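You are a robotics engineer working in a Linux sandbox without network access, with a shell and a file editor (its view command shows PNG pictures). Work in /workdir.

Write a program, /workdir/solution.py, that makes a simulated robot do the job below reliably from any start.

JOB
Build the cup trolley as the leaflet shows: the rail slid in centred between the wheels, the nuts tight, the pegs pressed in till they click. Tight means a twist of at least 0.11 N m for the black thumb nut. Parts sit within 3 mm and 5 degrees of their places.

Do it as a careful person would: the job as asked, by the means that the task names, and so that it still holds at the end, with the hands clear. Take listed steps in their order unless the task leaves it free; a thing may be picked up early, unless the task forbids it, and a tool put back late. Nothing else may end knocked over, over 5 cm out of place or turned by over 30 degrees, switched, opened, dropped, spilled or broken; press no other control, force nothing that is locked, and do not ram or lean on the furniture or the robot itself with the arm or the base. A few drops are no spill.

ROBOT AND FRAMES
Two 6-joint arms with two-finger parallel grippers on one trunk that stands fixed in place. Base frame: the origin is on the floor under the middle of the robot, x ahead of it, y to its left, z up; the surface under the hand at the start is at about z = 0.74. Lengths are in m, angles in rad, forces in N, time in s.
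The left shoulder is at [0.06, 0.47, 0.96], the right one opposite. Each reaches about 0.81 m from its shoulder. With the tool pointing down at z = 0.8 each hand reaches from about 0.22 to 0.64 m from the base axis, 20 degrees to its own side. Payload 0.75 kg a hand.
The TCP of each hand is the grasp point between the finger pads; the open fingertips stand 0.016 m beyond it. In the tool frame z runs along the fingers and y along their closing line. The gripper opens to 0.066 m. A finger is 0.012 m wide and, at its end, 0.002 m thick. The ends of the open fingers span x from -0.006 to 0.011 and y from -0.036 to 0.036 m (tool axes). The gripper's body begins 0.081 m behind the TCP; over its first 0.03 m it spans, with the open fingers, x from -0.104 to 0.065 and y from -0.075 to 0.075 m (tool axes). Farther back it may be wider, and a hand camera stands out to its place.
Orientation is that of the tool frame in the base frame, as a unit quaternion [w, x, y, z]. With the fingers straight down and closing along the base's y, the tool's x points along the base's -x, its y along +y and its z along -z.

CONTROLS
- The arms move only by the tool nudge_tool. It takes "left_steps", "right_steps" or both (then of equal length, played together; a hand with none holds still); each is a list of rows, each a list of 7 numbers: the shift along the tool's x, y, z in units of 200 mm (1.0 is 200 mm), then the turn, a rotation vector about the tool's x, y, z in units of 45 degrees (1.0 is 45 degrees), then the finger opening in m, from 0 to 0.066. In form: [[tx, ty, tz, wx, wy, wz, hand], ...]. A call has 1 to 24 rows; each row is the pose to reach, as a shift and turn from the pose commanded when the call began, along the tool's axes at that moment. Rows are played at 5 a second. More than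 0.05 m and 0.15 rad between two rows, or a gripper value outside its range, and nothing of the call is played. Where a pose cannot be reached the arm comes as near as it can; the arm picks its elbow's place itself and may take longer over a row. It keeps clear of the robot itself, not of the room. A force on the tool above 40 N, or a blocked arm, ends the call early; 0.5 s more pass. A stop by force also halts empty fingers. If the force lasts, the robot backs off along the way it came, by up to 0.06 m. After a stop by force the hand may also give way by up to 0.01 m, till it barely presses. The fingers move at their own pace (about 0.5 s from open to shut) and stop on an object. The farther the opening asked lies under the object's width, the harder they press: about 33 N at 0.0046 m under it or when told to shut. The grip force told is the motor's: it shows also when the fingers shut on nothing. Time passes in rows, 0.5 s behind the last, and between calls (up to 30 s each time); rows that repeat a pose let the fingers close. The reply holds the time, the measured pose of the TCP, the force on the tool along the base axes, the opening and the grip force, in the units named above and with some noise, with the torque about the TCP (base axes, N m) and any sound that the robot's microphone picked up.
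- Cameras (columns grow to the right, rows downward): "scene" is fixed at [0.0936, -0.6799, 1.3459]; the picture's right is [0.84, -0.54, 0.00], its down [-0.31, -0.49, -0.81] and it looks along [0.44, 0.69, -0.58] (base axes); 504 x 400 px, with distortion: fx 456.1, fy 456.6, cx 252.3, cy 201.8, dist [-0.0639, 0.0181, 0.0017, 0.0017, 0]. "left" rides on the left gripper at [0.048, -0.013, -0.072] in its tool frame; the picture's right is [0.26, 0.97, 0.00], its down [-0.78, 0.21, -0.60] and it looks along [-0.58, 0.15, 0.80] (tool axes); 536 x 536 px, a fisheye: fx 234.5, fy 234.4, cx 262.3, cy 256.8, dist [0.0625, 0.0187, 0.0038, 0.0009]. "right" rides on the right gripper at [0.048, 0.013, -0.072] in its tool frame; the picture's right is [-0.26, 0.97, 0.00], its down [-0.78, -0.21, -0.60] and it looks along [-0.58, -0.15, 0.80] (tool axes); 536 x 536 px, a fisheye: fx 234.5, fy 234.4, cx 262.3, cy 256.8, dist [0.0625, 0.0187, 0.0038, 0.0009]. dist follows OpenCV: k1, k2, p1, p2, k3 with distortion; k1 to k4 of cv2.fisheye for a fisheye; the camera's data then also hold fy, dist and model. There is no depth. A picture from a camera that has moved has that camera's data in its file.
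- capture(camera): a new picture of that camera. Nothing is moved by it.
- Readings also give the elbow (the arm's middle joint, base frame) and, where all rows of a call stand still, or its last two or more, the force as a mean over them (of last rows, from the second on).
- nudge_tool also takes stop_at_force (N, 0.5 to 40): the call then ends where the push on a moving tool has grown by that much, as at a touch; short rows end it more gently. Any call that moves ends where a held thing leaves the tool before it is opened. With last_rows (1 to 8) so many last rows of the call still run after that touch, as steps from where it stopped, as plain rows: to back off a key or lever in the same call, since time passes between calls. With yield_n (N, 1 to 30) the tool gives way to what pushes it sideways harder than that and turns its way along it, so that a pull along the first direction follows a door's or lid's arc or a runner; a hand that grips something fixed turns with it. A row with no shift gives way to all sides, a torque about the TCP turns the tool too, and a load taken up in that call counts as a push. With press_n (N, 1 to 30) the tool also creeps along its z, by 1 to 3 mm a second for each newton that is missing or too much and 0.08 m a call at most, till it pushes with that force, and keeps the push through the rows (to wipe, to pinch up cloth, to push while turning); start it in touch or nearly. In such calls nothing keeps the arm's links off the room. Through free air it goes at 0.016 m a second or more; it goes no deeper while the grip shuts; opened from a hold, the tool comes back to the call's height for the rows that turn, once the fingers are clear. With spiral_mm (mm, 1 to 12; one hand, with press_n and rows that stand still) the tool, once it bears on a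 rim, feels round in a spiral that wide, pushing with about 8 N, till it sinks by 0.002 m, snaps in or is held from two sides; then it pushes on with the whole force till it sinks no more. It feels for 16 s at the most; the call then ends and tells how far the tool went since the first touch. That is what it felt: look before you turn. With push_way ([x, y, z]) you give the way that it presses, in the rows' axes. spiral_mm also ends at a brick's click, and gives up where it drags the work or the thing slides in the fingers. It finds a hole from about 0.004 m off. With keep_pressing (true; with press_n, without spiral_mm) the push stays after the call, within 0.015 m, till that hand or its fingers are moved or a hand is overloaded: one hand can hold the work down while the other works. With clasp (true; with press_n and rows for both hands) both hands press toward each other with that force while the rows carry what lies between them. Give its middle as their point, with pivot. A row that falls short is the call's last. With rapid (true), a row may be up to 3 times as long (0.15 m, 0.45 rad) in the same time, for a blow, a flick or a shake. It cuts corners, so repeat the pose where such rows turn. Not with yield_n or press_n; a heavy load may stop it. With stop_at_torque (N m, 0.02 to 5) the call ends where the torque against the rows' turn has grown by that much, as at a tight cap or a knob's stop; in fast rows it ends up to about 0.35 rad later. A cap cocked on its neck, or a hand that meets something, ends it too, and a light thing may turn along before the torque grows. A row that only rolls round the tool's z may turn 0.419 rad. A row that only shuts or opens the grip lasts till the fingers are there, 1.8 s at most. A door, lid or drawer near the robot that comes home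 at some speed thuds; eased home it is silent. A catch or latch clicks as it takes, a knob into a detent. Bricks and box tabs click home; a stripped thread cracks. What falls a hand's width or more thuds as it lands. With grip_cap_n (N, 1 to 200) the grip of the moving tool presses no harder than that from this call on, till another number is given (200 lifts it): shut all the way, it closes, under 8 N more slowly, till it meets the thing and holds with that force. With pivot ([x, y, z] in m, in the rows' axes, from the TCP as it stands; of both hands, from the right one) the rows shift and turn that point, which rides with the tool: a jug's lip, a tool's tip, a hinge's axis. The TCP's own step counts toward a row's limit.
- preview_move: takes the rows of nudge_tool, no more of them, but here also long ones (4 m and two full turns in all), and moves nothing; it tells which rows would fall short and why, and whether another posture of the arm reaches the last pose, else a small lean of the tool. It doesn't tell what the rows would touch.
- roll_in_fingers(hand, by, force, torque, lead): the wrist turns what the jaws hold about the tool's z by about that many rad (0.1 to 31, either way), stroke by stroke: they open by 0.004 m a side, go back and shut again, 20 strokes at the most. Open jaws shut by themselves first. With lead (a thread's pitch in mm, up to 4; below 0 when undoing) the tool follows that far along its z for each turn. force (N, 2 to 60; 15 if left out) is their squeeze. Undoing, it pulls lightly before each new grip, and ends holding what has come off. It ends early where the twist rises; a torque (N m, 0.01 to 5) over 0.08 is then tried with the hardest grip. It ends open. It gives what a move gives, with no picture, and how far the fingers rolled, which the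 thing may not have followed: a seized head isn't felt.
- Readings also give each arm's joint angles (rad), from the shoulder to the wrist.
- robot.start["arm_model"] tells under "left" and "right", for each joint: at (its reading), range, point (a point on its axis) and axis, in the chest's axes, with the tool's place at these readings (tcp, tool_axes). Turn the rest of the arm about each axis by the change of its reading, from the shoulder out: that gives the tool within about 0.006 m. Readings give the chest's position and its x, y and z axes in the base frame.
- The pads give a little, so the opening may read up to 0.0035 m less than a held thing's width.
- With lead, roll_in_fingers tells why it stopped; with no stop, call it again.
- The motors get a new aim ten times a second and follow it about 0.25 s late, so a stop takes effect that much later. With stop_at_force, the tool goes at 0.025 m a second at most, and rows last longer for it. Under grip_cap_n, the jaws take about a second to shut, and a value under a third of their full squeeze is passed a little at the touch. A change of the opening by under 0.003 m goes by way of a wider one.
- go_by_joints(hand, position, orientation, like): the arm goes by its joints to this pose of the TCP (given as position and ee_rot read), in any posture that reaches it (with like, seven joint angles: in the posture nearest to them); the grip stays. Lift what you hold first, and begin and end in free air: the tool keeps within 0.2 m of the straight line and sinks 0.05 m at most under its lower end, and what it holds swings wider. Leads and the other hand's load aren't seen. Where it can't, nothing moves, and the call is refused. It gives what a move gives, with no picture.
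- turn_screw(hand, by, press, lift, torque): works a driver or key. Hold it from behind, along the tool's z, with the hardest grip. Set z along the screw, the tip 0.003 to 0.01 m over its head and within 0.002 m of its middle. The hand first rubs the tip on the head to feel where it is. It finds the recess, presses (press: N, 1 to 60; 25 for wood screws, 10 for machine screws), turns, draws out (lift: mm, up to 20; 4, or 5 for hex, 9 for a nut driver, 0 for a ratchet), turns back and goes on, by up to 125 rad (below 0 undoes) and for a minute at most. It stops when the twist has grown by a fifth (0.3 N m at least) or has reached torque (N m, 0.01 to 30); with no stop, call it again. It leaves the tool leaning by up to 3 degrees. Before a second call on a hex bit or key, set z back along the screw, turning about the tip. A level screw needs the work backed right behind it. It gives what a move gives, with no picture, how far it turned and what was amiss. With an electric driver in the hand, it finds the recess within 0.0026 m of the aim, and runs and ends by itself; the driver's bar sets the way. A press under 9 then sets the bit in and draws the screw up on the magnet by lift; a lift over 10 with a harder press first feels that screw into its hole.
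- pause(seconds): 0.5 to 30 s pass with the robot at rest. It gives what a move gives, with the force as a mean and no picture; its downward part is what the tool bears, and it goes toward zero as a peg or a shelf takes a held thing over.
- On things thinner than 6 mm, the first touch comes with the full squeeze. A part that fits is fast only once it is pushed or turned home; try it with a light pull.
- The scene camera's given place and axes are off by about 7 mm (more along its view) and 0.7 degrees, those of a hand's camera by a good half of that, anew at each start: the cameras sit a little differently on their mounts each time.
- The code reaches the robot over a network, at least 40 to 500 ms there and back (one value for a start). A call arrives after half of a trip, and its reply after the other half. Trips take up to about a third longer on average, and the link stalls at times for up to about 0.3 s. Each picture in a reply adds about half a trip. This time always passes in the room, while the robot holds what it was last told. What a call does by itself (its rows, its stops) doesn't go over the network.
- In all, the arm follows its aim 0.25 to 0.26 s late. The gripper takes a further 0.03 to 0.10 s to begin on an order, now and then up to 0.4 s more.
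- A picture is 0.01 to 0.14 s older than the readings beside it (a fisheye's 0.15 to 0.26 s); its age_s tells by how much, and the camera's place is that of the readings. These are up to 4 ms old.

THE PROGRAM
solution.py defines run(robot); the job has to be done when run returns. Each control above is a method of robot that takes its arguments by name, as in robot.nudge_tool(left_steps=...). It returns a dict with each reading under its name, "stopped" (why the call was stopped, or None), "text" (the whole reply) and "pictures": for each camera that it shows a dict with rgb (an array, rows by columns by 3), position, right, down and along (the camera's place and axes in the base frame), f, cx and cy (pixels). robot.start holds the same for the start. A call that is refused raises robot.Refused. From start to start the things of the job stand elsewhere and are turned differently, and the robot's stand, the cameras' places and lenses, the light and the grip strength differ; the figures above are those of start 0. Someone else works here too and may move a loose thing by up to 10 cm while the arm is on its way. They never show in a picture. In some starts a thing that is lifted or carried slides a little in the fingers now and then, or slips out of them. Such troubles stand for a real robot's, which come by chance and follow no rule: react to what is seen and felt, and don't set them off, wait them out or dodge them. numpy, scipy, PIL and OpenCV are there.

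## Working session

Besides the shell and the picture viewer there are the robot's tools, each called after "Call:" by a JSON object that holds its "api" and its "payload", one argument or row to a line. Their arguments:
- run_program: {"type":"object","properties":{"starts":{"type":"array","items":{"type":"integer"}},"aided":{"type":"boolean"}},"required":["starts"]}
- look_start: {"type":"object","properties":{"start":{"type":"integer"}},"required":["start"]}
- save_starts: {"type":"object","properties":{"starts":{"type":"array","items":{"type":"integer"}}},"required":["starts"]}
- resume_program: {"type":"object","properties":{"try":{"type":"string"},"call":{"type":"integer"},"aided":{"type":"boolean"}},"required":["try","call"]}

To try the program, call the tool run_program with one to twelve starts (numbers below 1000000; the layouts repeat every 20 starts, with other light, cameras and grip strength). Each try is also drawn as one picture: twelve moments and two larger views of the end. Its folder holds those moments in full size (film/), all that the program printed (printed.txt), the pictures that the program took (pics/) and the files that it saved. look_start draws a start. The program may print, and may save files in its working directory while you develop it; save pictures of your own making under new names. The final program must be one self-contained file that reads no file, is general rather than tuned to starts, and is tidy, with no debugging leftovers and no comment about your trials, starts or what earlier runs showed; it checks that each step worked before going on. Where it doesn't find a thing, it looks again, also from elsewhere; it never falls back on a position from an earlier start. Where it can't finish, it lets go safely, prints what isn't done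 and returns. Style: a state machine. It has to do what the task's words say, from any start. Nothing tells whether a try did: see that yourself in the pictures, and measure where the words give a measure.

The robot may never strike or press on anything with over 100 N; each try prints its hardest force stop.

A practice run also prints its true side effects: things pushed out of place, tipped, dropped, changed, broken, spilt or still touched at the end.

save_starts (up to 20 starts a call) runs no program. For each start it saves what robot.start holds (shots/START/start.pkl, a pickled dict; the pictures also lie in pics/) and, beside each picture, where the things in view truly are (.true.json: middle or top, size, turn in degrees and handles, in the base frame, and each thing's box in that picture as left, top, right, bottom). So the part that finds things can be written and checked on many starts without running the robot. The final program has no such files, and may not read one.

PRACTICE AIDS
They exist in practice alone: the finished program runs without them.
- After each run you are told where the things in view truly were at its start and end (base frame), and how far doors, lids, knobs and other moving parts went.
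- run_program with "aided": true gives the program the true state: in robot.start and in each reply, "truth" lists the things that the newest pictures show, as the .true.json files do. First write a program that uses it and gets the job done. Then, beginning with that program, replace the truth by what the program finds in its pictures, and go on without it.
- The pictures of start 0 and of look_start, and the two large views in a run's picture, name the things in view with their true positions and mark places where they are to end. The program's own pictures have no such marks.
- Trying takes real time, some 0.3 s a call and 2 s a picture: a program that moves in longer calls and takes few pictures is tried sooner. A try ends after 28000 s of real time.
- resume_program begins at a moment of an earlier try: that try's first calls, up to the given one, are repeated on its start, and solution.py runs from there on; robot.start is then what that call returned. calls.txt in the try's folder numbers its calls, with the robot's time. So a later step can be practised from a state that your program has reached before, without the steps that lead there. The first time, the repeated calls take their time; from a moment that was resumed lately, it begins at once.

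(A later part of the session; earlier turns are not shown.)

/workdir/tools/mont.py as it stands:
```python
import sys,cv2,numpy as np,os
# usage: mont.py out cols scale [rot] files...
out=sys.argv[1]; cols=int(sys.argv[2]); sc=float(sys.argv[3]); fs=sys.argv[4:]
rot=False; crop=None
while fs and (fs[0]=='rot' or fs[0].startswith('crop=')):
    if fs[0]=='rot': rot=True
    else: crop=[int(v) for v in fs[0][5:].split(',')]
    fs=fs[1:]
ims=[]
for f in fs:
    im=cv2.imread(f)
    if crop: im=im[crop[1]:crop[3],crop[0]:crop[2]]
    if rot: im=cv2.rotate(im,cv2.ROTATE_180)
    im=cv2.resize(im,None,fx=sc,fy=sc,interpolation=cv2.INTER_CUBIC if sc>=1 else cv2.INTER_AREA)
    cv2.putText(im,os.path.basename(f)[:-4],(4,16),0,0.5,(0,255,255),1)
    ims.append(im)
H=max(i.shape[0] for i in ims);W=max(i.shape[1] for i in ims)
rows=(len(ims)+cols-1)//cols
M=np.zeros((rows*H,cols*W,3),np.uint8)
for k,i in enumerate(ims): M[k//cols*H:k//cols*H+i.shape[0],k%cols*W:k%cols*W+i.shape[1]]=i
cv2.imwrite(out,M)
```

Call:
{"api": "run_program", "payload": {
  "starts": [203,206,209,210,212,213,214,216,217,218,207,208]
}}

```text
start 203: the program ran to its end; ended at 1376 s after 699 calls; force stops 0; side effects: none; picture: runs/043_start203/film.png
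truly, at the start (base frame, m): black axle plate middle [0.494, 0.004, 0.768], turned -86.0 degrees; aluminium spacer middle [0.453, -0.111, 0.744], turned 146.0 degrees; white rail wheel middle [0.46, -0.163, 0.748], turned -81.0 degrees; aluminium spacer middle [0.378, -0.321, 0.744], turned -46.0 degrees; white rail wheel middle [0.479, -0.235, 0.748], turned -84.0 degrees; aluminium spacer middle [0.343, -0.227, 0.744], turned 129.0 degrees; white rail wheel middle [0.449, -0.324, 0.748], turned -118.0 degrees; aluminium spacer middle [0.362, 0.028, 0.744], turned -19.0 degrees; white rail wheel middle [0.543, -0.227, 0.748], turned -125.0 degrees; slotted aluminium rail middle [0.389, -0.15, 0.75], turned -93.0 degrees; blue trolley deck middle [0.517, 0.272, 0.752], turned 164.0 degrees; cork cup pad middle [0.267, -0.142, 0.748], turned 49.0 degrees; black thumb nut middle [0.404, 0.236, 0.747], turned -77.0 degrees; black thumb nut middle [0.291, 0.096, 0.747], turned -125.0 degrees; black thumb nut middle [0.299, 0.149, 0.747], turned -129.0 degrees; black thumb nut middle [0.434, 0.118, 0.747], turned -33.0 degrees
truly, at the end (base frame, m): black axle plate middle [0.3, 0.058, 0.768], turned -71.0 degrees; white rail wheel middle [0.257, 0.103, 0.769], turned -47.0 degrees; aluminium spacer middle [0.293, -0.004, 0.756], turned -8.0 degrees; white rail wheel middle [0.342, 0.013, 0.769], turned -116.0 degrees; white rail wheel middle [0.293, -0.004, 0.769], turned -8.0 degrees; slotted aluminium rail middle [0.3, 0.057, 0.768], turned -71.0 degrees; blue trolley deck middle [0.3, 0.058, 0.79], turned 109.0 degrees; cork cup pad middle [0.3, 0.058, 0.799], turned 61.0 degrees; black thumb nut middle [0.342, 0.013, 0.797], turned 144.0 degrees; black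 thumb nut middle [0.258, 0.103, 0.797], turned -20.0 degrees; black thumb nut middle [0.293, -0.004, 0.797], turned -37.0 degrees; black thumb nut middle [0.307, 0.119, 0.797], turned 56.0 degrees; yellow cup peg middle [0.331, 0.031, 0.81], turned -118.0 degrees; yellow cup peg middle [0.309, 0.098, 0.81], turned -104.0 degrees; yellow cup peg middle [0.261, 0.045, 0.81], turned -157.0 degrees; chrome chamber top middle [0.307, 0.465, 0.747], turned -90.0 degrees
the trolley is built

start 206: the program ran to its end; ended at 1411 s after 698 calls; force stops 0; side effects: none; picture: runs/043_start206/film.png
truly, at the start (base frame, m): black axle plate middle [0.516, -0.093, 0.768], turned -102.0 degrees; aluminium spacer middle [0.399, -0.165, 0.744], turned -112.0 degrees; white rail wheel middle [0.517, -0.214, 0.748], turned -79.0 degrees; aluminium spacer middle [0.401, -0.122, 0.744], turned -112.0 degrees; white rail wheel middle [0.511, -0.272, 0.748], turned -82.0 degrees; aluminium spacer middle [0.355, -0.158, 0.744], turned 94.0 degrees; white rail wheel middle [0.493, -0.364, 0.748], turned -60.0 degrees; aluminium spacer middle [0.312, -0.108, 0.744], turned 59.0 degrees; white rail wheel middle [0.62, -0.216, 0.748], turned -79.0 degrees; slotted aluminium rail middle [0.376, -0.324, 0.75], turned -98.0 degrees; blue trolley deck middle [0.563, 0.164, 0.752], turned -80.0 degrees; cork cup pad middle [0.403, -0.05, 0.748], turned 27.0 degrees; black thumb nut middle [0.419, 0.175, 0.747], turned -82.0 degrees; black thumb nut middle [0.396, 0.12, 0.747], turned 137.0 degrees; black thumb nut middle [0.414, 0.074, 0.747], turned -76.0 degrees; black thumb nut middle [0.459, 0.093, 0.747], turned 114.0 degrees
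truly, at the end (base frame, m): black axle plate middle [0.342, -0.084, 0.768], turned -65.0 degrees; aluminium spacer middle [0.295, -0.044, 0.756], turned -98.0 degrees; white rail wheel middle [0.342, -0.146, 0.769], turned -56.0 degrees; white rail wheel middle [0.295, -0.044, 0.769], turned -8.0 degrees; white rail wheel middle [0.389, -0.124, 0.769], turned -92.0 degrees; slotted aluminium rail middle [0.342, -0.084, 0.768], turned -65.0 degrees; blue trolley deck middle [0.342, -0.084, 0.79], turned -65.0 degrees; cork cup pad middle [0.343, -0.084, 0.799], turned 0.0 degrees; black thumb nut middle [0.342, -0.023, 0.797], turned 1.0 degrees; black thumb nut middle [0.296, -0.044, 0.797], turned -118.0 degrees; black thumb nut middle [0.342, -0.146, 0.797], turned -88.0 degrees; yellow cup peg middle [0.309, -0.06, 0.81], turned -52.0 degrees; yellow cup peg middle [0.339, -0.125, 0.81], turned -57.0 degrees; yellow cup peg middle [0.38, -0.067, 0.811], turned -128.0 degrees; cracked chamber middle [0.352, 0.505, 0.764], turned -90.0 degrees; chrome chamber top middle [0.357, 0.415, 0.747], turned -90.0 degrees
the trolley is built

start 209: the program ran to its end; ended at 1358 s after 680 calls; force stops 0; side effects: none; picture: runs/043_start209/film.png
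truly, at the start (base frame, m): black axle plate middle [0.443, -0.059, 0.768], turned 171.0 degrees; aluminium spacer middle [0.416, -0.321, 0.744], turned 73.0 degrees; white rail wheel middle [0.383, -0.221, 0.748], turned -68.0 degrees; aluminium spacer middle [0.275, -0.112, 0.744], turned 45.0 degrees; white rail wheel middle [0.452, -0.148, 0.748], turned -87.0 degrees; aluminium spacer middle [0.408, -0.367, 0.744], turned -100.0 degrees; white rail wheel middle [0.454, -0.214, 0.748], turned -62.0 degrees; aluminium spacer middle [0.564, -0.294, 0.744], turned -67.0 degrees; white rail wheel middle [0.585, -0.2, 0.748], turned -94.0 degrees; slotted aluminium rail middle [0.288, -0.261, 0.75], turned -88.0 degrees; blue trolley deck middle [0.523, 0.141, 0.752], turned -90.0 degrees; cork cup pad middle [0.258, -0.017, 0.748], turned -119.0 degrees; black thumb nut middle [0.395, 0.297, 0.747], turned -99.0 degrees; black thumb nut middle [0.284, 0.081, 0.747], turned -73.0 degrees; black thumb nut middle [0.328, 0.038, 0.747], turned -77.0 degrees; black thumb nut middle [0.328, 0.109, 0.747], turned -141.0 degrees
truly, at the end (base frame, m): black axle plate middle [0.314, 0.065, 0.768], turned 125.0 degrees; aluminium spacer middle [0.325, 0.004, 0.756], turned 103.0 degrees; white rail wheel middle [0.367, 0.034, 0.769], turned -105.0 degrees; aluminium spacer middle [0.261, 0.096, 0.756], turned 50.0 degrees; white rail wheel middle [0.325, 0.004, 0.769], turned -46.0 degrees; white rail wheel middle [0.261, 0.096, 0.769], turned 9.0 degrees; slotted aluminium rail middle [0.314, 0.065, 0.768], turned -55.0 degrees; blue trolley deck middle [0.314, 0.065, 0.79], turned -55.0 degrees; cork cup pad middle [0.314, 0.065, 0.799], turned -44.0 degrees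; black thumb nut middle [0.325, 0.004, 0.797], turned -24.0 degrees; black thumb nut middle [0.303, 0.126, 0.797], turned 16.0 degrees; black thumb nut middle [0.367, 0.034, 0.797], turned 12.0 degrees; black thumb nut middle [0.261, 0.096, 0.797], turned -46.0 degrees; yellow cup peg middle [0.277, 0.082, 0.81], turned -88.0 degrees; yellow cup peg middle [0.318, 0.024, 0.81], turned -66.0 degrees; yellow cup peg middle [0.348, 0.089, 0.81], turned 34.0 degrees
deck: the deck slipped out of the fingers
the trolley is built

start 210: the program ran to its end; ended at 1264 s after 681 calls; force stops 0; side effects: none; picture: runs/043_start210/film.png
truly, at the start (base frame, m): black axle plate middle [0.523, -0.121, 0.768], turned -120.0 degrees; aluminium spacer middle [0.369, 0.047, 0.744], turned 145.0 degrees; white rail wheel middle [0.383, -0.171, 0.748], turned -86.0 degrees; aluminium spacer middle [0.424, -0.338, 0.744], turned -172.0 degrees; white rail wheel middle [0.453, -0.277, 0.748], turned -85.0 degrees; aluminium spacer middle [0.562, -0.377, 0.744], turned 106.0 degrees; white rail wheel middle [0.458, -0.395, 0.748], turned -73.0 degrees; aluminium spacer middle [0.466, -0.449, 0.744], turned -104.0 degrees; white rail wheel middle [0.556, -0.292, 0.748], turned -57.0 degrees; slotted aluminium rail middle [0.309, -0.371, 0.75], turned -113.0 degrees; blue trolley deck middle [0.519, 0.101, 0.752], turned -87.0 degrees; cork cup pad middle [0.286, -0.202, 0.748], turned -103.0 degrees; black thumb nut middle [0.353, 0.112, 0.747], turned -120.0 degrees; black thumb nut middle [0.418, 0.12, 0.747], turned -74.0 degrees; black thumb nut middle [0.361, -0.057, 0.747], turned 173.0 degrees; black thumb nut middle [0.391, -0.109,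 0.747], turned -74.0 degrees
truly, at the end (base frame, m): black axle plate middle [0.311, -0.034, 0.768], turned 144.0 degrees; aluminium spacer middle [0.251, -0.022, 0.756], turned -137.0 degrees; white rail wheel middle [0.341, -0.089, 0.769], turned 37.0 degrees; aluminium spacer middle [0.341, -0.088, 0.756], turned 129.0 degrees; white rail wheel middle [0.251, -0.022, 0.769], turned -9.0 degrees; slotted aluminium rail middle [0.311, -0.034, 0.768], turned -36.0 degrees; blue trolley deck middle [0.311, -0.034, 0.79], turned -36.0 degrees; cork cup pad middle [0.311, -0.034, 0.799], turned -99.0 degrees; black thumb nut middle [0.341, -0.088, 0.797], turned -73.0 degrees; black thumb nut middle [0.282, 0.02, 0.797], turned 13.0 degrees; black thumb nut middle [0.251, -0.022, 0.797], turned -80.0 degrees; black thumb nut middle [0.372, -0.047, 0.797], turned 29.0 degrees; yellow cup peg middle [0.328, -0.072, 0.81], turned -77.0 degrees; yellow cup peg middle [0.271, -0.03, 0.81], turned -42.0 degrees; yellow cup peg middle [0.335, -0.001, 0.81], turned -131.0 degrees; cracked chamber middle [0.302, 0.455, 0.764], turned -90.0 degrees
spacers: the spacer isn't where it was
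the trolley is built

start 212: the program ran to its end; ended at 1230 s after 660 calls; force stops 0; side effects: none; picture: runs/043_start212/film.png
truly, at the start (base frame, m): black axle plate middle [0.473, -0.045, 0.768], turned -156.0 degrees; aluminium spacer middle [0.499, -0.306, 0.744], turned 170.0 degrees; white rail wheel middle [0.471, -0.17, 0.748], turned -97.0 degrees; aluminium spacer middle [0.508, -0.369, 0.744], turned 84.0 degrees; white rail wheel middle [0.471, -0.229, 0.748], turned -96.0 degrees; aluminium spacer middle [0.356, -0.069, 0.744], turned -85.0 degrees; white rail wheel middle [0.549, -0.322, 0.748], turned -106.0 degrees; aluminium spacer middle [0.557, -0.273, 0.744], turned 65.0 degrees; white rail wheel middle [0.553, -0.169, 0.748], turned -75.0 degrees; slotted aluminium rail middle [0.386, -0.272, 0.75], turned -74.0 degrees; blue trolley deck middle [0.511, 0.173, 0.752], turned -90.0 degrees; cork cup pad middle [0.291, -0.048, 0.748], turned -167.0 degrees; black thumb nut middle [0.406, 0.294, 0.747], turned -128.0 degrees; black thumb nut middle [0.423, 0.247, 0.747], turned 168.0 degrees; black thumb nut middle [0.463, 0.056, 0.747], turned -55.0 degrees; black thumb nut middle [0.392, 0.054, 0.747], turned -105.0 degrees
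truly, at the end (base frame, m): black axle plate middle [0.298, 0.026, 0.768], turned 118.0 degrees; aluminium spacer middle [0.302, -0.036, 0.756], turned -145.0 degrees; white rail wheel middle [0.302, -0.036, 0.769], turned -51.0 degrees; aluminium spacer middle [0.249, 0.062, 0.756], turned -46.0 degrees; white rail wheel middle [0.249, 0.063, 0.769], turned -72.0 degrees; white rail wheel middle [0.348, -0.011, 0.769], turned -143.0 degrees; slotted aluminium rail middle [0.299, 0.025, 0.768], turned -62.0 degrees; blue trolley deck middle [0.299, 0.026, 0.79], turned -62.0 degrees; cork cup pad middle [0.299, 0.026, 0.799], turned -166.0 degrees; black thumb nut middle [0.302, -0.036, 0.797], turned -73.0 degrees; black thumb nut middle [0.348, -0.011, 0.797], turned -117.0 degrees; black thumb nut middle [0.294, 0.087, 0.797], turned 44.0 degrees; black thumb nut middle [0.249, 0.063, 0.797], turned -84.0 degrees; yellow cup peg middle [0.264, 0.047, 0.81], turned -92.0 degrees; yellow cup peg middle [0.298, -0.015, 0.81], turned -74.0 degrees; yellow cup peg middle [0.335, 0.045, 0.811], turned 23.0 degrees
nuts: the nut isn't where it was
the trolley is built

start 213: the program ran to its end; ended at 1392 s after 754 calls; force stops 0; side effects: none; picture: runs/043_start213/film.png
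truly, at the start (base frame, m): black axle plate middle [0.483, -0.122, 0.768], turned -91.0 degrees; aluminium spacer middle [0.409, -0.238, 0.744], turned 144.0 degrees; white rail wheel middle [0.596, -0.184, 0.748], turned -113.0 degrees; aluminium spacer middle [0.283, -0.19, 0.744], turned -143.0 degrees; white rail wheel middle [0.53, -0.262, 0.748], turned -105.0 degrees; aluminium spacer middle [0.345, -0.449, 0.744], turned 90.0 degrees; white rail wheel middle [0.484, -0.404, 0.748], turned -60.0 degrees; aluminium spacer middle [0.415, -0.313, 0.744], turned -137.0 degrees; white rail wheel middle [0.507, -0.32, 0.748], turned -81.0 degrees; slotted aluminium rail middle [0.355, -0.298, 0.75], turned -88.0 degrees; blue trolley deck middle [0.567, 0.159, 0.752], turned 14.0 degrees; cork cup pad middle [0.336, 0.244, 0.748], turned -69.0 degrees; black thumb nut middle [0.358, 0.114, 0.747], turned -81.0 degrees; black thumb nut middle [0.546, -0.007, 0.747], turned -83.0 degrees; black thumb nut middle [0.441, 0.057, 0.747], turned -80.0 degrees; black thumb nut middle [0.378, -0.122, 0.747], turned -65.0 degrees
truly, at the end (base frame, m): black axle plate middle [0.412, 0.101, 0.768], turned -78.0 degrees; aluminium spacer middle [0.375, 0.151, 0.756], turned 63.0 degrees; white rail wheel middle [0.375, 0.15, 0.769], turned -69.0 degrees; aluminium spacer middle [0.398, 0.041, 0.756], turned -112.0 degrees; white rail wheel middle [0.398, 0.041, 0.769], turned -33.0 degrees; slotted aluminium rail middle [0.412, 0.101, 0.768], turned -78.0 degrees; blue trolley deck middle [0.412, 0.101, 0.79], turned -78.0 degrees; cork cup pad middle [0.412, 0.101, 0.799], turned -90.0 degrees; black thumb nut middle [0.448, 0.051, 0.797], turned 21.0 degrees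; black thumb nut middle [0.375, 0.15, 0.797], turned 60.0 degrees; black thumb nut middle [0.398, 0.041, 0.797], turned 26.0 degrees; black thumb nut middle [0.425, 0.161, 0.797], turned 93.0 degrees; yellow cup peg middle [0.399, 0.062, 0.81], turned -48.0 degrees; yellow cup peg middle [0.452, 0.11, 0.81], turned 11.0 degrees; yellow cup peg middle [0.385, 0.132, 0.81], turned -68.0 degrees; cracked chamber middle [0.352, 0.455, 0.764], turned -90.0 degrees
the trolley is built

start 214: the program ran to its end; ended at 1378 s after 653 calls; force stops 0; side effects: none; picture: runs/043_start214/film.png
truly, at the start (base frame, m): black axle plate middle [0.477, -0.096, 0.768], turned -98.0 degrees; aluminium spacer middle [0.491, 0.031, 0.744], turned 118.0 degrees; white rail wheel middle [0.666, -0.081, 0.748], turned -69.0 degrees; aluminium spacer middle [0.599, -0.31, 0.744], turned 157.0 degrees; white rail wheel middle [0.504, -0.245, 0.748], turned -56.0 degrees; aluminium spacer middle [0.599, 0.051, 0.744], turned 39.0 degrees; white rail wheel middle [0.693, -0.287, 0.748], turned -89.0 degrees; aluminium spacer middle [0.616, -0.072, 0.744], turned -167.0 degrees; white rail wheel middle [0.615, -0.161, 0.748], turned -69.0 degrees; slotted aluminium rail middle [0.359, -0.229, 0.75], turned -98.0 degrees; blue trolley deck middle [0.617, 0.197, 0.752], turned -124.0 degrees; cork cup pad middle [0.418, 0.08, 0.748], turned -106.0 degrees; black thumb nut middle [0.424, 0.165, 0.747], turned 173.0 degrees; black thumb nut middle [0.455, 0.236, 0.747], turned -62.0 degrees; black thumb nut middle [0.556, 0.031, 0.747], turned 90.0 degrees; black thumb nut middle [0.366, -0.016, 0.747], turned 67.0 degrees
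truly, at the end (base frame, m): black axle plate middle [0.393, -0.015, 0.768], turned -75.0 degrees; aluminium spacer middle [0.354, 0.032, 0.756], turned -159.0 degrees; white rail wheel middle [0.354, 0.032, 0.769], turned -14.0 degrees; aluminium spacer middle [0.383, -0.076, 0.756], turned 19.0 degrees; white rail wheel middle [0.382, -0.076, 0.769], turned -55.0 degrees; white rail wheel middle [0.404, 0.046, 0.769], turned -66.0 degrees; slotted aluminium rail middle [0.393, -0.016, 0.768], turned -75.0 degrees; blue trolley deck middle [0.393, -0.015, 0.79], turned -75.0 degrees; cork cup pad middle [0.394, -0.015, 0.799], turned -134.0 degrees; black thumb nut middle [0.404, 0.046, 0.797], turned -95.0 degrees; black thumb nut middle [0.354, 0.032, 0.797], turned 38.0 degrees; black thumb nut middle [0.383, -0.076, 0.797], turned -142.0 degrees; black thumb nut middle [0.432, -0.063, 0.797], turned 173.0 degrees; yellow cup peg middle [0.434, -0.005, 0.81], turned -46.0 degrees; yellow cup peg middle [0.383, -0.055, 0.81], turned -131.0 degrees; yellow cup peg middle [0.364, 0.014, 0.81], turned -92.0 degrees
the trolley is built

start 216: the program ran to its end; ended at 1370 s after 739 calls; force stops 0; side effects: none; picture: runs/043_start216/film.png
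truly, at the start (base frame, m): black axle plate middle [0.45, 0.016, 0.768], turned -41.0 degrees; aluminium spacer middle [0.478, -0.195, 0.744], turned 30.0 degrees; white rail wheel middle [0.46, -0.112, 0.748], turned -105.0 degrees; aluminium spacer middle [0.486, -0.28, 0.744], turned -103.0 degrees; white rail wheel middle [0.413, -0.226, 0.748], turned -84.0 degrees; aluminium spacer middle [0.44, -0.16, 0.744], turned 88.0 degrees; white rail wheel middle [0.554, -0.27, 0.748], turned -84.0 degrees; aluminium spacer middle [0.395, -0.145, 0.744], turned 60.0 degrees; white rail wheel middle [0.546, -0.147, 0.748], turned -64.0 degrees; slotted aluminium rail middle [0.294, -0.087, 0.75], turned -69.0 degrees; blue trolley deck middle [0.516, 0.202, 0.752], turned -87.0 degrees; cork cup pad middle [0.375, 0.351, 0.748], turned -17.0 degrees; black thumb nut middle [0.376, 0.237, 0.747], turned -77.0 degrees; black thumb nut middle [0.387, 0.276, 0.747], turned 92.0 degrees; black thumb nut middle [0.355, 0.167, 0.747], turned -88.0 degrees; black thumb nut middle [0.415, 0.144, 0.747], turned -111.0 degrees
truly, at the end (base frame, m): black axle plate middle [0.329, 0.038, 0.768], turned -66.0 degrees; aluminium spacer middle [0.284, 0.079, 0.756], turned 51.0 degrees; white rail wheel middle [0.328, -0.024, 0.769], turned -57.0 degrees; aluminium spacer middle [0.328, -0.024, 0.756], turned 97.0 degrees; white rail wheel middle [0.283, 0.078, 0.769], turned -31.0 degrees; slotted aluminium rail middle [0.329, 0.039, 0.768], turned -66.0 degrees; blue trolley deck middle [0.33, 0.038, 0.79], turned -66.0 degrees; cork cup pad middle [0.33, 0.037, 0.799], turned -32.0 degrees; black thumb nut middle [0.33, 0.099, 0.797], turned 13.0 degrees; black thumb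 nut middle [0.328, -0.024, 0.797], turned -165.0 degrees; black thumb nut middle [0.283, 0.079, 0.797], turned 10.0 degrees; black thumb nut middle [0.376, -0.003, 0.797], turned -32.0 degrees; yellow cup peg middle [0.297, 0.062, 0.81], turned -99.0 degrees; yellow cup peg middle [0.326, -0.003, 0.81], turned -83.0 degrees; yellow cup peg middle [0.367, 0.054, 0.81], turned 23.0 degrees; new red seal middle [0.362, 0.435, 0.747], turned -90.0 degrees
spacers: the spacer isn't where it was
tighten: the nut isn't on its stud
the trolley is built

start 217: the program ran to its end; ended at 1313 s after 689 calls; force stops 0; side effects: none; picture: runs/043_start217/film.png
truly, at the start (base frame, m): black axle plate middle [0.438, -0.264, 0.768], turned -93.0 degrees; aluminium spacer middle [0.41, -0.38, 0.744], turned 55.0 degrees; white rail wheel middle [0.568, -0.143, 0.748], turned -124.0 degrees; aluminium spacer middle [0.422, -0.127, 0.744], turned -145.0 degrees; white rail wheel middle [0.482, -0.138, 0.748], turned -92.0 degrees; aluminium spacer middle [0.516, -0.303, 0.744], turned -151.0 degrees; white rail wheel middle [0.623, -0.345, 0.748], turned -104.0 degrees; aluminium spacer middle [0.502, -0.405, 0.744], turned 159.0 degrees; white rail wheel middle [0.53, -0.242, 0.748], turned -93.0 degrees; slotted aluminium rail middle [0.31, -0.312, 0.75], turned -83.0 degrees; blue trolley deck middle [0.563, 0.035, 0.752], turned -124.0 degrees; cork cup pad middle [0.355, -0.068, 0.748], turned 171.0 degrees; black thumb nut middle [0.439, 0.248, 0.747], turned -112.0 degrees; black thumb nut middle [0.445, 0.163, 0.747], turned -20.0 degrees; black thumb nut middle [0.425, 0.085, 0.747], turned -94.0 degrees; black thumb nut middle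 [0.422, -0.01, 0.747], turned -80.0 degrees
truly, at the end (base frame, m): black axle plate middle [0.327, -0.079, 0.768], turned -76.0 degrees; white rail wheel middle [0.316, -0.14, 0.769], turned -103.0 degrees; white rail wheel middle [0.288, -0.031, 0.769], turned -49.0 degrees; aluminium spacer middle [0.316, -0.14, 0.756], turned -131.0 degrees; white rail wheel middle [0.366, -0.127, 0.769], turned 95.0 degrees; white rail wheel middle [0.338, -0.019, 0.769], turned -103.0 degrees; slotted aluminium rail middle [0.327, -0.08, 0.768], turned -76.0 degrees; blue trolley deck middle [0.327, -0.08, 0.79], turned -76.0 degrees; cork cup pad middle [0.327, -0.08, 0.799], turned -174.0 degrees; black thumb nut middle [0.338, -0.019, 0.797], turned -56.0 degrees; black thumb nut middle [0.288, -0.031, 0.797], turned 37.0 degrees; black thumb nut middle [0.316, -0.14, 0.797], turned -4.0 degrees; black thumb nut middle [0.366, -0.127, 0.797], turned -23.0 degrees; yellow cup peg middle [0.298, -0.051, 0.81], turned -53.0 degrees; yellow cup peg middle [0.316, -0.119, 0.81], turned -76.0 degrees; yellow cup peg middle [0.367, -0.07, 0.81], turned -147.0 degrees
deck: the deck isn't where it was
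the trolley is built

start 218: the program ran to its end; ended at 1344 s after 634 calls; force stops 0; side effects: none; picture: runs/043_start218/film.png
truly, at the start (base frame, m): black axle plate middle [0.325, -0.029, 0.768], turned -169.0 degrees; aluminium spacer middle [0.36, -0.371, 0.744], turned -88.0 degrees; white rail wheel middle [0.415, -0.155, 0.748], turned -106.0 degrees; aluminium spacer middle [0.522, -0.269, 0.744], turned 62.0 degrees; white rail wheel middle [0.463, -0.236, 0.748], turned -66.0 degrees; aluminium spacer middle [0.443, -0.295, 0.744], turned -126.0 degrees; white rail wheel middle [0.552, -0.325, 0.748], turned -94.0 degrees; aluminium spacer middle [0.456, -0.078, 0.744], turned -31.0 degrees; white rail wheel middle [0.479, -0.165, 0.748], turned -63.0 degrees; slotted aluminium rail middle [0.318, -0.21, 0.75], turned -116.0 degrees; blue trolley deck middle [0.518, 0.131, 0.752], turned -96.0 degrees; cork cup pad middle [0.54, -0.077, 0.748], turned 56.0 degrees; black thumb nut middle [0.321, 0.285, 0.747], turned -68.0 degrees; black thumb nut middle [0.395, 0.239, 0.747], turned -82.0 degrees; black thumb nut middle [0.317, 0.094, 0.747], turned -107.0 degrees; black thumb nut middle [0.479, 0.023, 0.747], turned -156.0 degrees
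truly, at the end (base frame, m): black axle plate middle [0.298, 0.027, 0.768], turned 129.0 degrees; white rail wheel middle [0.353, -0.001, 0.769], turned 30.0 degrees; aluminium spacer middle [0.313, -0.033, 0.756], turned 92.0 degrees; white rail wheel middle [0.243, 0.054, 0.769], turned -78.0 degrees; aluminium spacer middle [0.243, 0.054, 0.756], turned -141.0 degrees; white rail wheel middle [0.283, 0.086, 0.769], turned -60.0 degrees; white rail wheel middle [0.312, -0.034, 0.769], turned 48.0 degrees; slotted aluminium rail middle [0.298, 0.026, 0.768], turned -51.0 degrees; blue trolley deck middle [0.297, 0.026, 0.79], turned -51.0 degrees; cork cup pad middle [0.297, 0.027, 0.799], turned 79.0 degrees; black thumb nut middle [0.313, -0.033, 0.797], turned 8.0 degrees; black thumb nut middle [0.243, 0.054, 0.797], turned 0.0 degrees; black thumb nut middle [0.353, -0.001, 0.797], turned 2.0 degrees; black thumb nut middle [0.283, 0.086, 0.797], turned -69.0 degrees; yellow cup peg middle [0.259, 0.041, 0.811], turned -58.0 degrees; yellow cup peg middle [0.304, -0.014, 0.81], turned -78.0 degrees
the trolley is built

start 207: the program ran to its end; ended at 1238 s after 677 calls; force stops 0; side effects: none; picture: runs/043_start207/film.png
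truly, at the start (base frame, m): black axle plate middle [0.478, 0.053, 0.768], turned 171.0 degrees; aluminium spacer middle [0.359, 0.081, 0.744], turned 58.0 degrees; white rail wheel middle [0.491, -0.073, 0.748], turned -54.0 degrees; aluminium spacer middle [0.598, -0.069, 0.744], turned -24.0 degrees; white rail wheel middle [0.537, -0.178, 0.748], turned -90.0 degrees; aluminium spacer middle [0.357, 0.0, 0.744], turned -33.0 degrees; white rail wheel middle [0.584, -0.277, 0.748], turned 75.0 degrees; aluminium spacer middle [0.345, -0.053, 0.744], turned -158.0 degrees; white rail wheel middle [0.609, -0.2, 0.748], turned -142.0 degrees; slotted aluminium rail middle [0.397, -0.195, 0.75], turned 100.0 degrees; blue trolley deck middle [0.568, 0.235, 0.752], turned 98.0 degrees; cork cup pad middle [0.316, 0.29, 0.748], turned 163.0 degrees; black thumb nut middle [0.437, 0.341, 0.747], turned -123.0 degrees; black thumb nut middle [0.382, 0.282, 0.747], turned -51.0 degrees; black thumb nut middle [0.438, 0.191, 0.747], turned -122.0 degrees; black thumb nut middle [0.419, 0.143, 0.747], turned -110.0 degrees
truly, at the end (base frame, m): black axle plate middle [0.387, 0.036, 0.768], turned -128.0 degrees; white rail wheel middle [0.332, 0.008, 0.769], turned -59.0 degrees; aluminium spacer middle [0.373, -0.024, 0.756], turned -6.0 degrees; white rail wheel middle [0.373, -0.024, 0.769], turned 96.0 degrees; slotted aluminium rail middle [0.387, 0.036, 0.768], turned 52.0 degrees; blue trolley deck middle [0.387, 0.036, 0.79], turned 52.0 degrees; cork cup pad middle [0.387, 0.036, 0.799], turned 139.0 degrees; black thumb nut middle [0.333, 0.008, 0.797], turned -67.0 degrees; black thumb nut middle [0.402, 0.096, 0.797], turned 29.0 degrees; black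 thumb nut middle [0.442, 0.064, 0.797], turned -40.0 degrees; black thumb nut middle [0.373, -0.024, 0.797], turned -18.0 degrees; yellow cup peg middle [0.381, -0.004, 0.81], turned -162.0 degrees; yellow cup peg middle [0.426, 0.052, 0.81], turned 41.0 degrees; yellow cup peg middle [0.355, 0.061, 0.81], turned -42.0 degrees; chrome chamber top middle [0.357, 0.515, 0.747], turned -90.0 degrees; new red seal middle [0.412, 0.435, 0.747], turned -90.0 degrees
the trolley is built

start 208: the program ran to its end; ended at 1240 s after 632 calls; force stops 0; side effects: none; picture: runs/043_start208/film.png
truly, at the start (base frame, m): black axle plate middle [0.478, -0.096, 0.768], turned -90.0 degrees; aluminium spacer middle [0.557, -0.099, 0.744], turned -82.0 degrees; white rail wheel middle [0.568, -0.178, 0.748], turned -113.0 degrees; aluminium spacer middle [0.443, 0.012, 0.744], turned 57.0 degrees; white rail wheel middle [0.468, -0.319, 0.748], turned -87.0 degrees; aluminium spacer middle [0.293, -0.165, 0.744], turned 108.0 degrees; white rail wheel middle [0.529, -0.361, 0.748], turned -100.0 degrees; aluminium spacer middle [0.574, -0.281, 0.744], turned 84.0 degrees; white rail wheel middle [0.671, -0.167, 0.748], turned -88.0 degrees; slotted aluminium rail middle [0.335, -0.298, 0.75], turned -122.0 degrees; blue trolley deck middle [0.563, 0.125, 0.752], turned 5.0 degrees; cork cup pad middle [0.33, -0.095, 0.748], turned 40.0 degrees; black thumb nut middle [0.335, 0.219, 0.747], turned -120.0 degrees; black thumb nut middle [0.394, 0.155, 0.747], turned -105.0 degrees; black thumb nut middle [0.552, -0.011, 0.747], turned -92.0 degrees; black thumb nut middle [0.348, -0.024, 0.747], turned -110.0 degrees
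truly, at the end (base frame, m): black axle plate middle [0.325, -0.083, 0.768], turned -68.0 degrees; white rail wheel middle [0.322, -0.144, 0.769], turned 49.0 degrees; white rail wheel middle [0.329, -0.021, 0.769], turned -54.0 degrees; white rail wheel middle [0.281, -0.04, 0.769], turned -5.0 degrees; white rail wheel middle [0.37, -0.125, 0.769], turned 175.0 degrees; slotted aluminium rail middle [0.325, -0.082, 0.768], turned -68.0 degrees; blue trolley deck middle [0.325, -0.082, 0.79], turned -68.0 degrees; cork cup pad middle [0.325, -0.082, 0.799], turned 45.0 degrees; black thumb nut middle [0.37, -0.125, 0.797], turned -41.0 degrees; black thumb nut middle [0.281, -0.04, 0.797], turned -31.0 degrees; black thumb nut middle [0.322, -0.144, 0.797], turned 32.0 degrees; black thumb nut middle [0.329, -0.021, 0.797], turned -4.0 degrees; yellow cup peg middle [0.293, -0.057, 0.81], turned -43.0 degrees; yellow cup peg middle [0.319, -0.124, 0.81], turned -71.0 degrees; yellow cup peg middle [0.364, -0.067, 0.81], turned -123.0 degrees; new red seal middle [0.412, 0.335, 0.747], turned -90.0 degrees
the trolley is built
```

```bash
cd /workdir && cmp solution.py good/cand_043.py && echo same; export PYTHONPATH=$PYTHONPATH:/workdir/tools OMP_NUM_THREADS=1 OPENBLAS_NUM_THREADS=1; F=""; for s in 203 206 209 210 212 213 214 216 217 218 207 208; do F="$F runs/043_start$s/pics/$(ls runs/043_start$s/pics | grep right.png | sort -n | tail -1)"; done; python3 tools/mont.py v/end043.png 4 0.8 $F; ls runs/043_start216 | head -30
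```

```text
same
calls.txt
film
film.png
pics
printed.txt
solution.py
```

```bash
cd /workdir && cat runs/043_start216/printed.txt | head -120; echo ------; cat runs/043_start209/printed.txt | head -80
```

```text
spacers: the spacer isn't where it was
tighten: the nut isn't on its stud
the trolley is built
------
deck: the deck slipped out of the fingers
the trolley is built
```

View /workdir/v/end043.png

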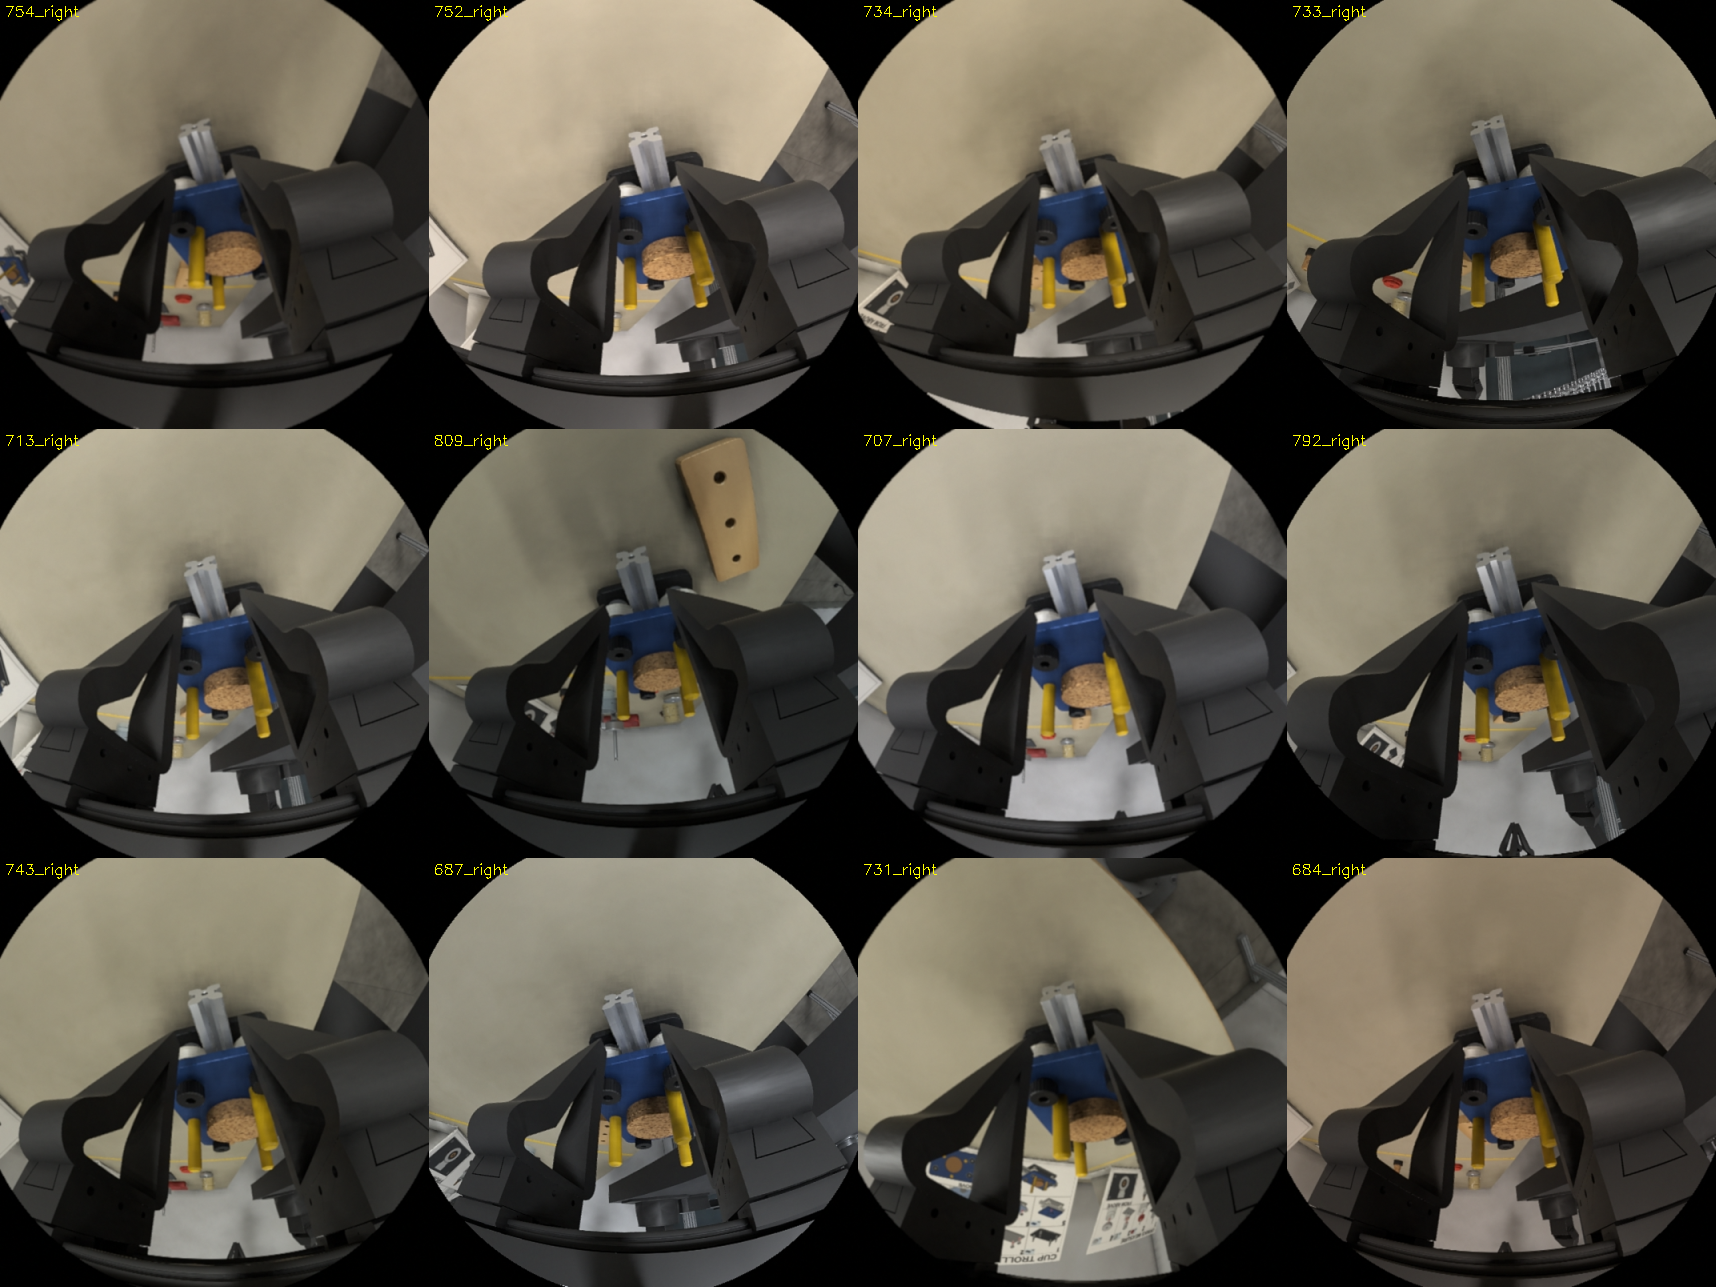

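```bash
cd /workdir && grep -n "isn't on its stud" -B40 -A25 solution.py | head -200; wc -l runs/043_start216/calls.txt; cat tools/ps.py | head -40
```

```text
2281-
2282-        def at(height, twist):
2283-            turn = arm.calibration.reading(self.over(arm, seat, height))[5] - twist
2284-            return self.over(arm, seat @ frame(R=rot_z(turn)), height)
2285-
2286-        self.travel(arm, at(STUD_TIP + 12 * MM, 0.3 - STROKE))
2287-        self.align(arm, lambda: at(STUD_TIP + 4 * MM, 0.1 - STROKE))
2288-        twists = np.arange(0.2 - STROKE, STROKE - 0.1, 0.13)
2289-        depths = 1.3 * np.arange(len(twists)) - 3.5
2290-        self.body.press(arm, [at(STUD_TIP - MM * min(depth, 2), twist) for depth, twist in zip(depths, twists)],
2291-                        2.2 * ramp(depths, 2, 5))
2292-        arm.held, self.loose_nut, self.turned = None, (arm, seat), twists[-1] - twists[0]
2293-        self.plate.join("nut", raised(seat, 5 * MM))
2294-        return "tighten"
2295-
2296-    def tighten(self):
2297-        """Screws the loose nut down stroke by stroke, near its seat in short steps, till it resists three fresh grips."""
2298-        if not self.loose_nut:
2299-            return "nuts"
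2300-        body, plate, (arm, seat), firm = self.body, self.plate, self.loose_nut, 0
2301-
2302-        def at(height):
2303-            T = grasp_pose("nut", apply(plate.pose, (seat[0, 3], seat[1, 3], height - MM)), 0, 0)
2304-            return T @ frame(R=rot_z(-STROKE - arm.calibration.reading(T)[5]))
2305-
2306-        if norm(gap(arm.tool, at(STUD_TIP))[:3]) > 0.015:
2307-            body.retrack(self.use(arm.hand))
2308-            self.travel(arm, at(STUD_TIP + 0.02), 0.029)
2309-        for _ in range(20):
2310-            body.grip(arm, 0.029)
2311-            if firm == 3:
2312-                body.lift(arm, 0.04)
2313-                self.loose_nut, self.troubles = None, []
2314-                return "nuts"
2315-            body.roll(arm, -STROKE)
2316-            view = self.see(arm)
2317-            plate.take_off("nut")
2318-            support, off = self.find_on(view, "nut", seat, 6 * MM)
2319-            if support < 0.4:
2320-                self.loose_nut, self.lost = None, Part("nut", plate.pose @ seat)
2321:                raise Trouble("the nut isn't on its stud")
2322-            plate.join("nut", raised(seat, off[2] * (not firm)))
2323-            body.reach(arm, at(seat[2, 3] + off[2]), 0.7 * MM, 1.5 * MM, 3)
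2324-            body.grip(arm, 0)
2325-            if self.holds(arm, "nut"):
2326-                if off[2] > 4.8 * MM:
2327-                    body.press(arm, [arm.tool], [2.2])
2328-                free = min(FREE_RUN - self.turned, 2 * np.pi * (off[2] - 0.8 * MM) / PITCH)
2329-                firm += self.turn_nut(arm, free) and (off[2] < 1.6 * MM or self.turned > FREE_RUN)
2330-                self.turned += arm.q[5] + STROKE
2331-        raise Trouble("the nut doesn't get tight")
2332-
2333-    def turn_nut(self, arm, free):
2334-        """One stroke, fast as far as the nut surely runs free; tells whether it ended at a twist that is tight."""
2335-        if free > 0.5:
2336-            self.body.roll(arm, min(STROKE, arm.aim[5] + free), rest=0)
2337-        while arm.aim[5] < STROKE - 0.01 and self.holds(arm, "nut"):
2338-            self.body.roll(arm, min(STROKE, arm.aim[5] + 0.35), rest=0)
2339-            if arm.twist > TIGHT + 0.01:
2340-                return True
2341-        return False
2342-
2343-    def pad(self):
2344-        """Sets the cork pad over the deck's boss."""
2345-        if self.plate.has("pad"):
2346-            return "pegs"
739 runs/043_start216/calls.txt
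"""list a try's pictures with read tool poses"""
from pv import *
run=sys.argv[1]; N=names(run); a,b=(int(v) for v in sys.argv[2:4]) if len(sys.argv)>2 else (0,9999)
for n in N:
    if a<=int(n[:3])<=b:
        j=json.load(open(f'/workdir/runs/{run}/pics/{n}.json')); h=n.split('_')[1]
        T=frame(j['position'],np.array([j['right'],j['down'],j['along']]).T)@inv(nominal_mount(h))
        print(n,(T[:3,3]*1e3).round(),'tilt',round(np.arccos(min(1,-T[2,2]))/DEG),'head',round(wrapped(yaw_of(T)+np.pi)/DEG))
```

```bash
cd /workdir && export PYTHONPATH=$PYTHONPATH:/workdir/tools OMP_NUM_THREADS=1 OPENBLAS_NUM_THREADS=1; ls runs/043_start206/film runs/043_start218/film; python3 tools/ps.py 043_start216 380 640 | head -150; sed -n 1,5p runs/043_start216/calls.txt
```

```text
runs/043_start206/film:
00_0s.png
01_38s.png
02_115s.png
03_183s.png
04_261s.png
05_359s.png
06_446s.png
07_615s.png
08_845s.png
09_1043s.png
10_1222s.png
11_1411s.png

runs/043_start218/film:
00_0s.png
01_42s.png
02_118s.png
03_170s.png
04_238s.png
05_337s.png
06_420s.png
07_579s.png
08_801s.png
09_991s.png
10_1160s.png
11_1344s.png
383_left [398.  19. 810.] tilt 2 head 108
393_left [386. 279. 801.] tilt 1 head -63
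401_left [357. -11. 828.] tilt 2 head 85
408_left [359. -14. 821.] tilt 1 head 103
417_left [357. -14. 815.] tilt 2 head 103
425_left [355. -16. 813.] tilt 2 head 102
433_left [351. -18. 815.] tilt 2 head 102
441_left [351. -18. 812.] tilt 2 head 102
461_left [351. -19. 812.] tilt 2 head 102
483_left [349. -19. 809.] tilt 2 head 101
489_right [389. -79. 890.] tilt 2 head 49
491_right [290. -15. 891.] tilt 2 head 63
493_right [ 298. -103.  891.] tilt 1 head 57
499_right [348. -30. 833.] tilt 2 head -142
505_right [350. -28. 808.] tilt 2 head -142
511_right [348. -29. 811.] tilt 1 head -142
522_left [377. 239. 800.] tilt 2 head -35
530_left [335. 104. 828.] tilt 2 head 91
537_left [334. 100. 809.] tilt 2 head 107
546_left [333. 100. 814.] tilt 1 head 108
554_left [332. 101. 814.] tilt 2 head 108
562_left [334. 101. 813.] tilt 2 head 108
568_left [335. 102. 811.] tilt 1 head 108
576_left [335. 102. 811.] tilt 2 head 109
598_left [337. 102. 810.] tilt 2 head 109
606_left [335. 102. 808.] tilt 2 head 109
614_left [355. 173. 801.] tilt 2 head -49
621_left [290.  83. 829.] tilt 2 head 85
627_left [288.  82. 814.] tilt 2 head 102
634_left [290.  81. 815.] tilt 2 head 102
1 2.8 s nudge_tool
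2 3.6 s go_by_joints
3 7.3 s nudge_tool
4 7.4 s capture
5 10.9 s nudge_tool
```

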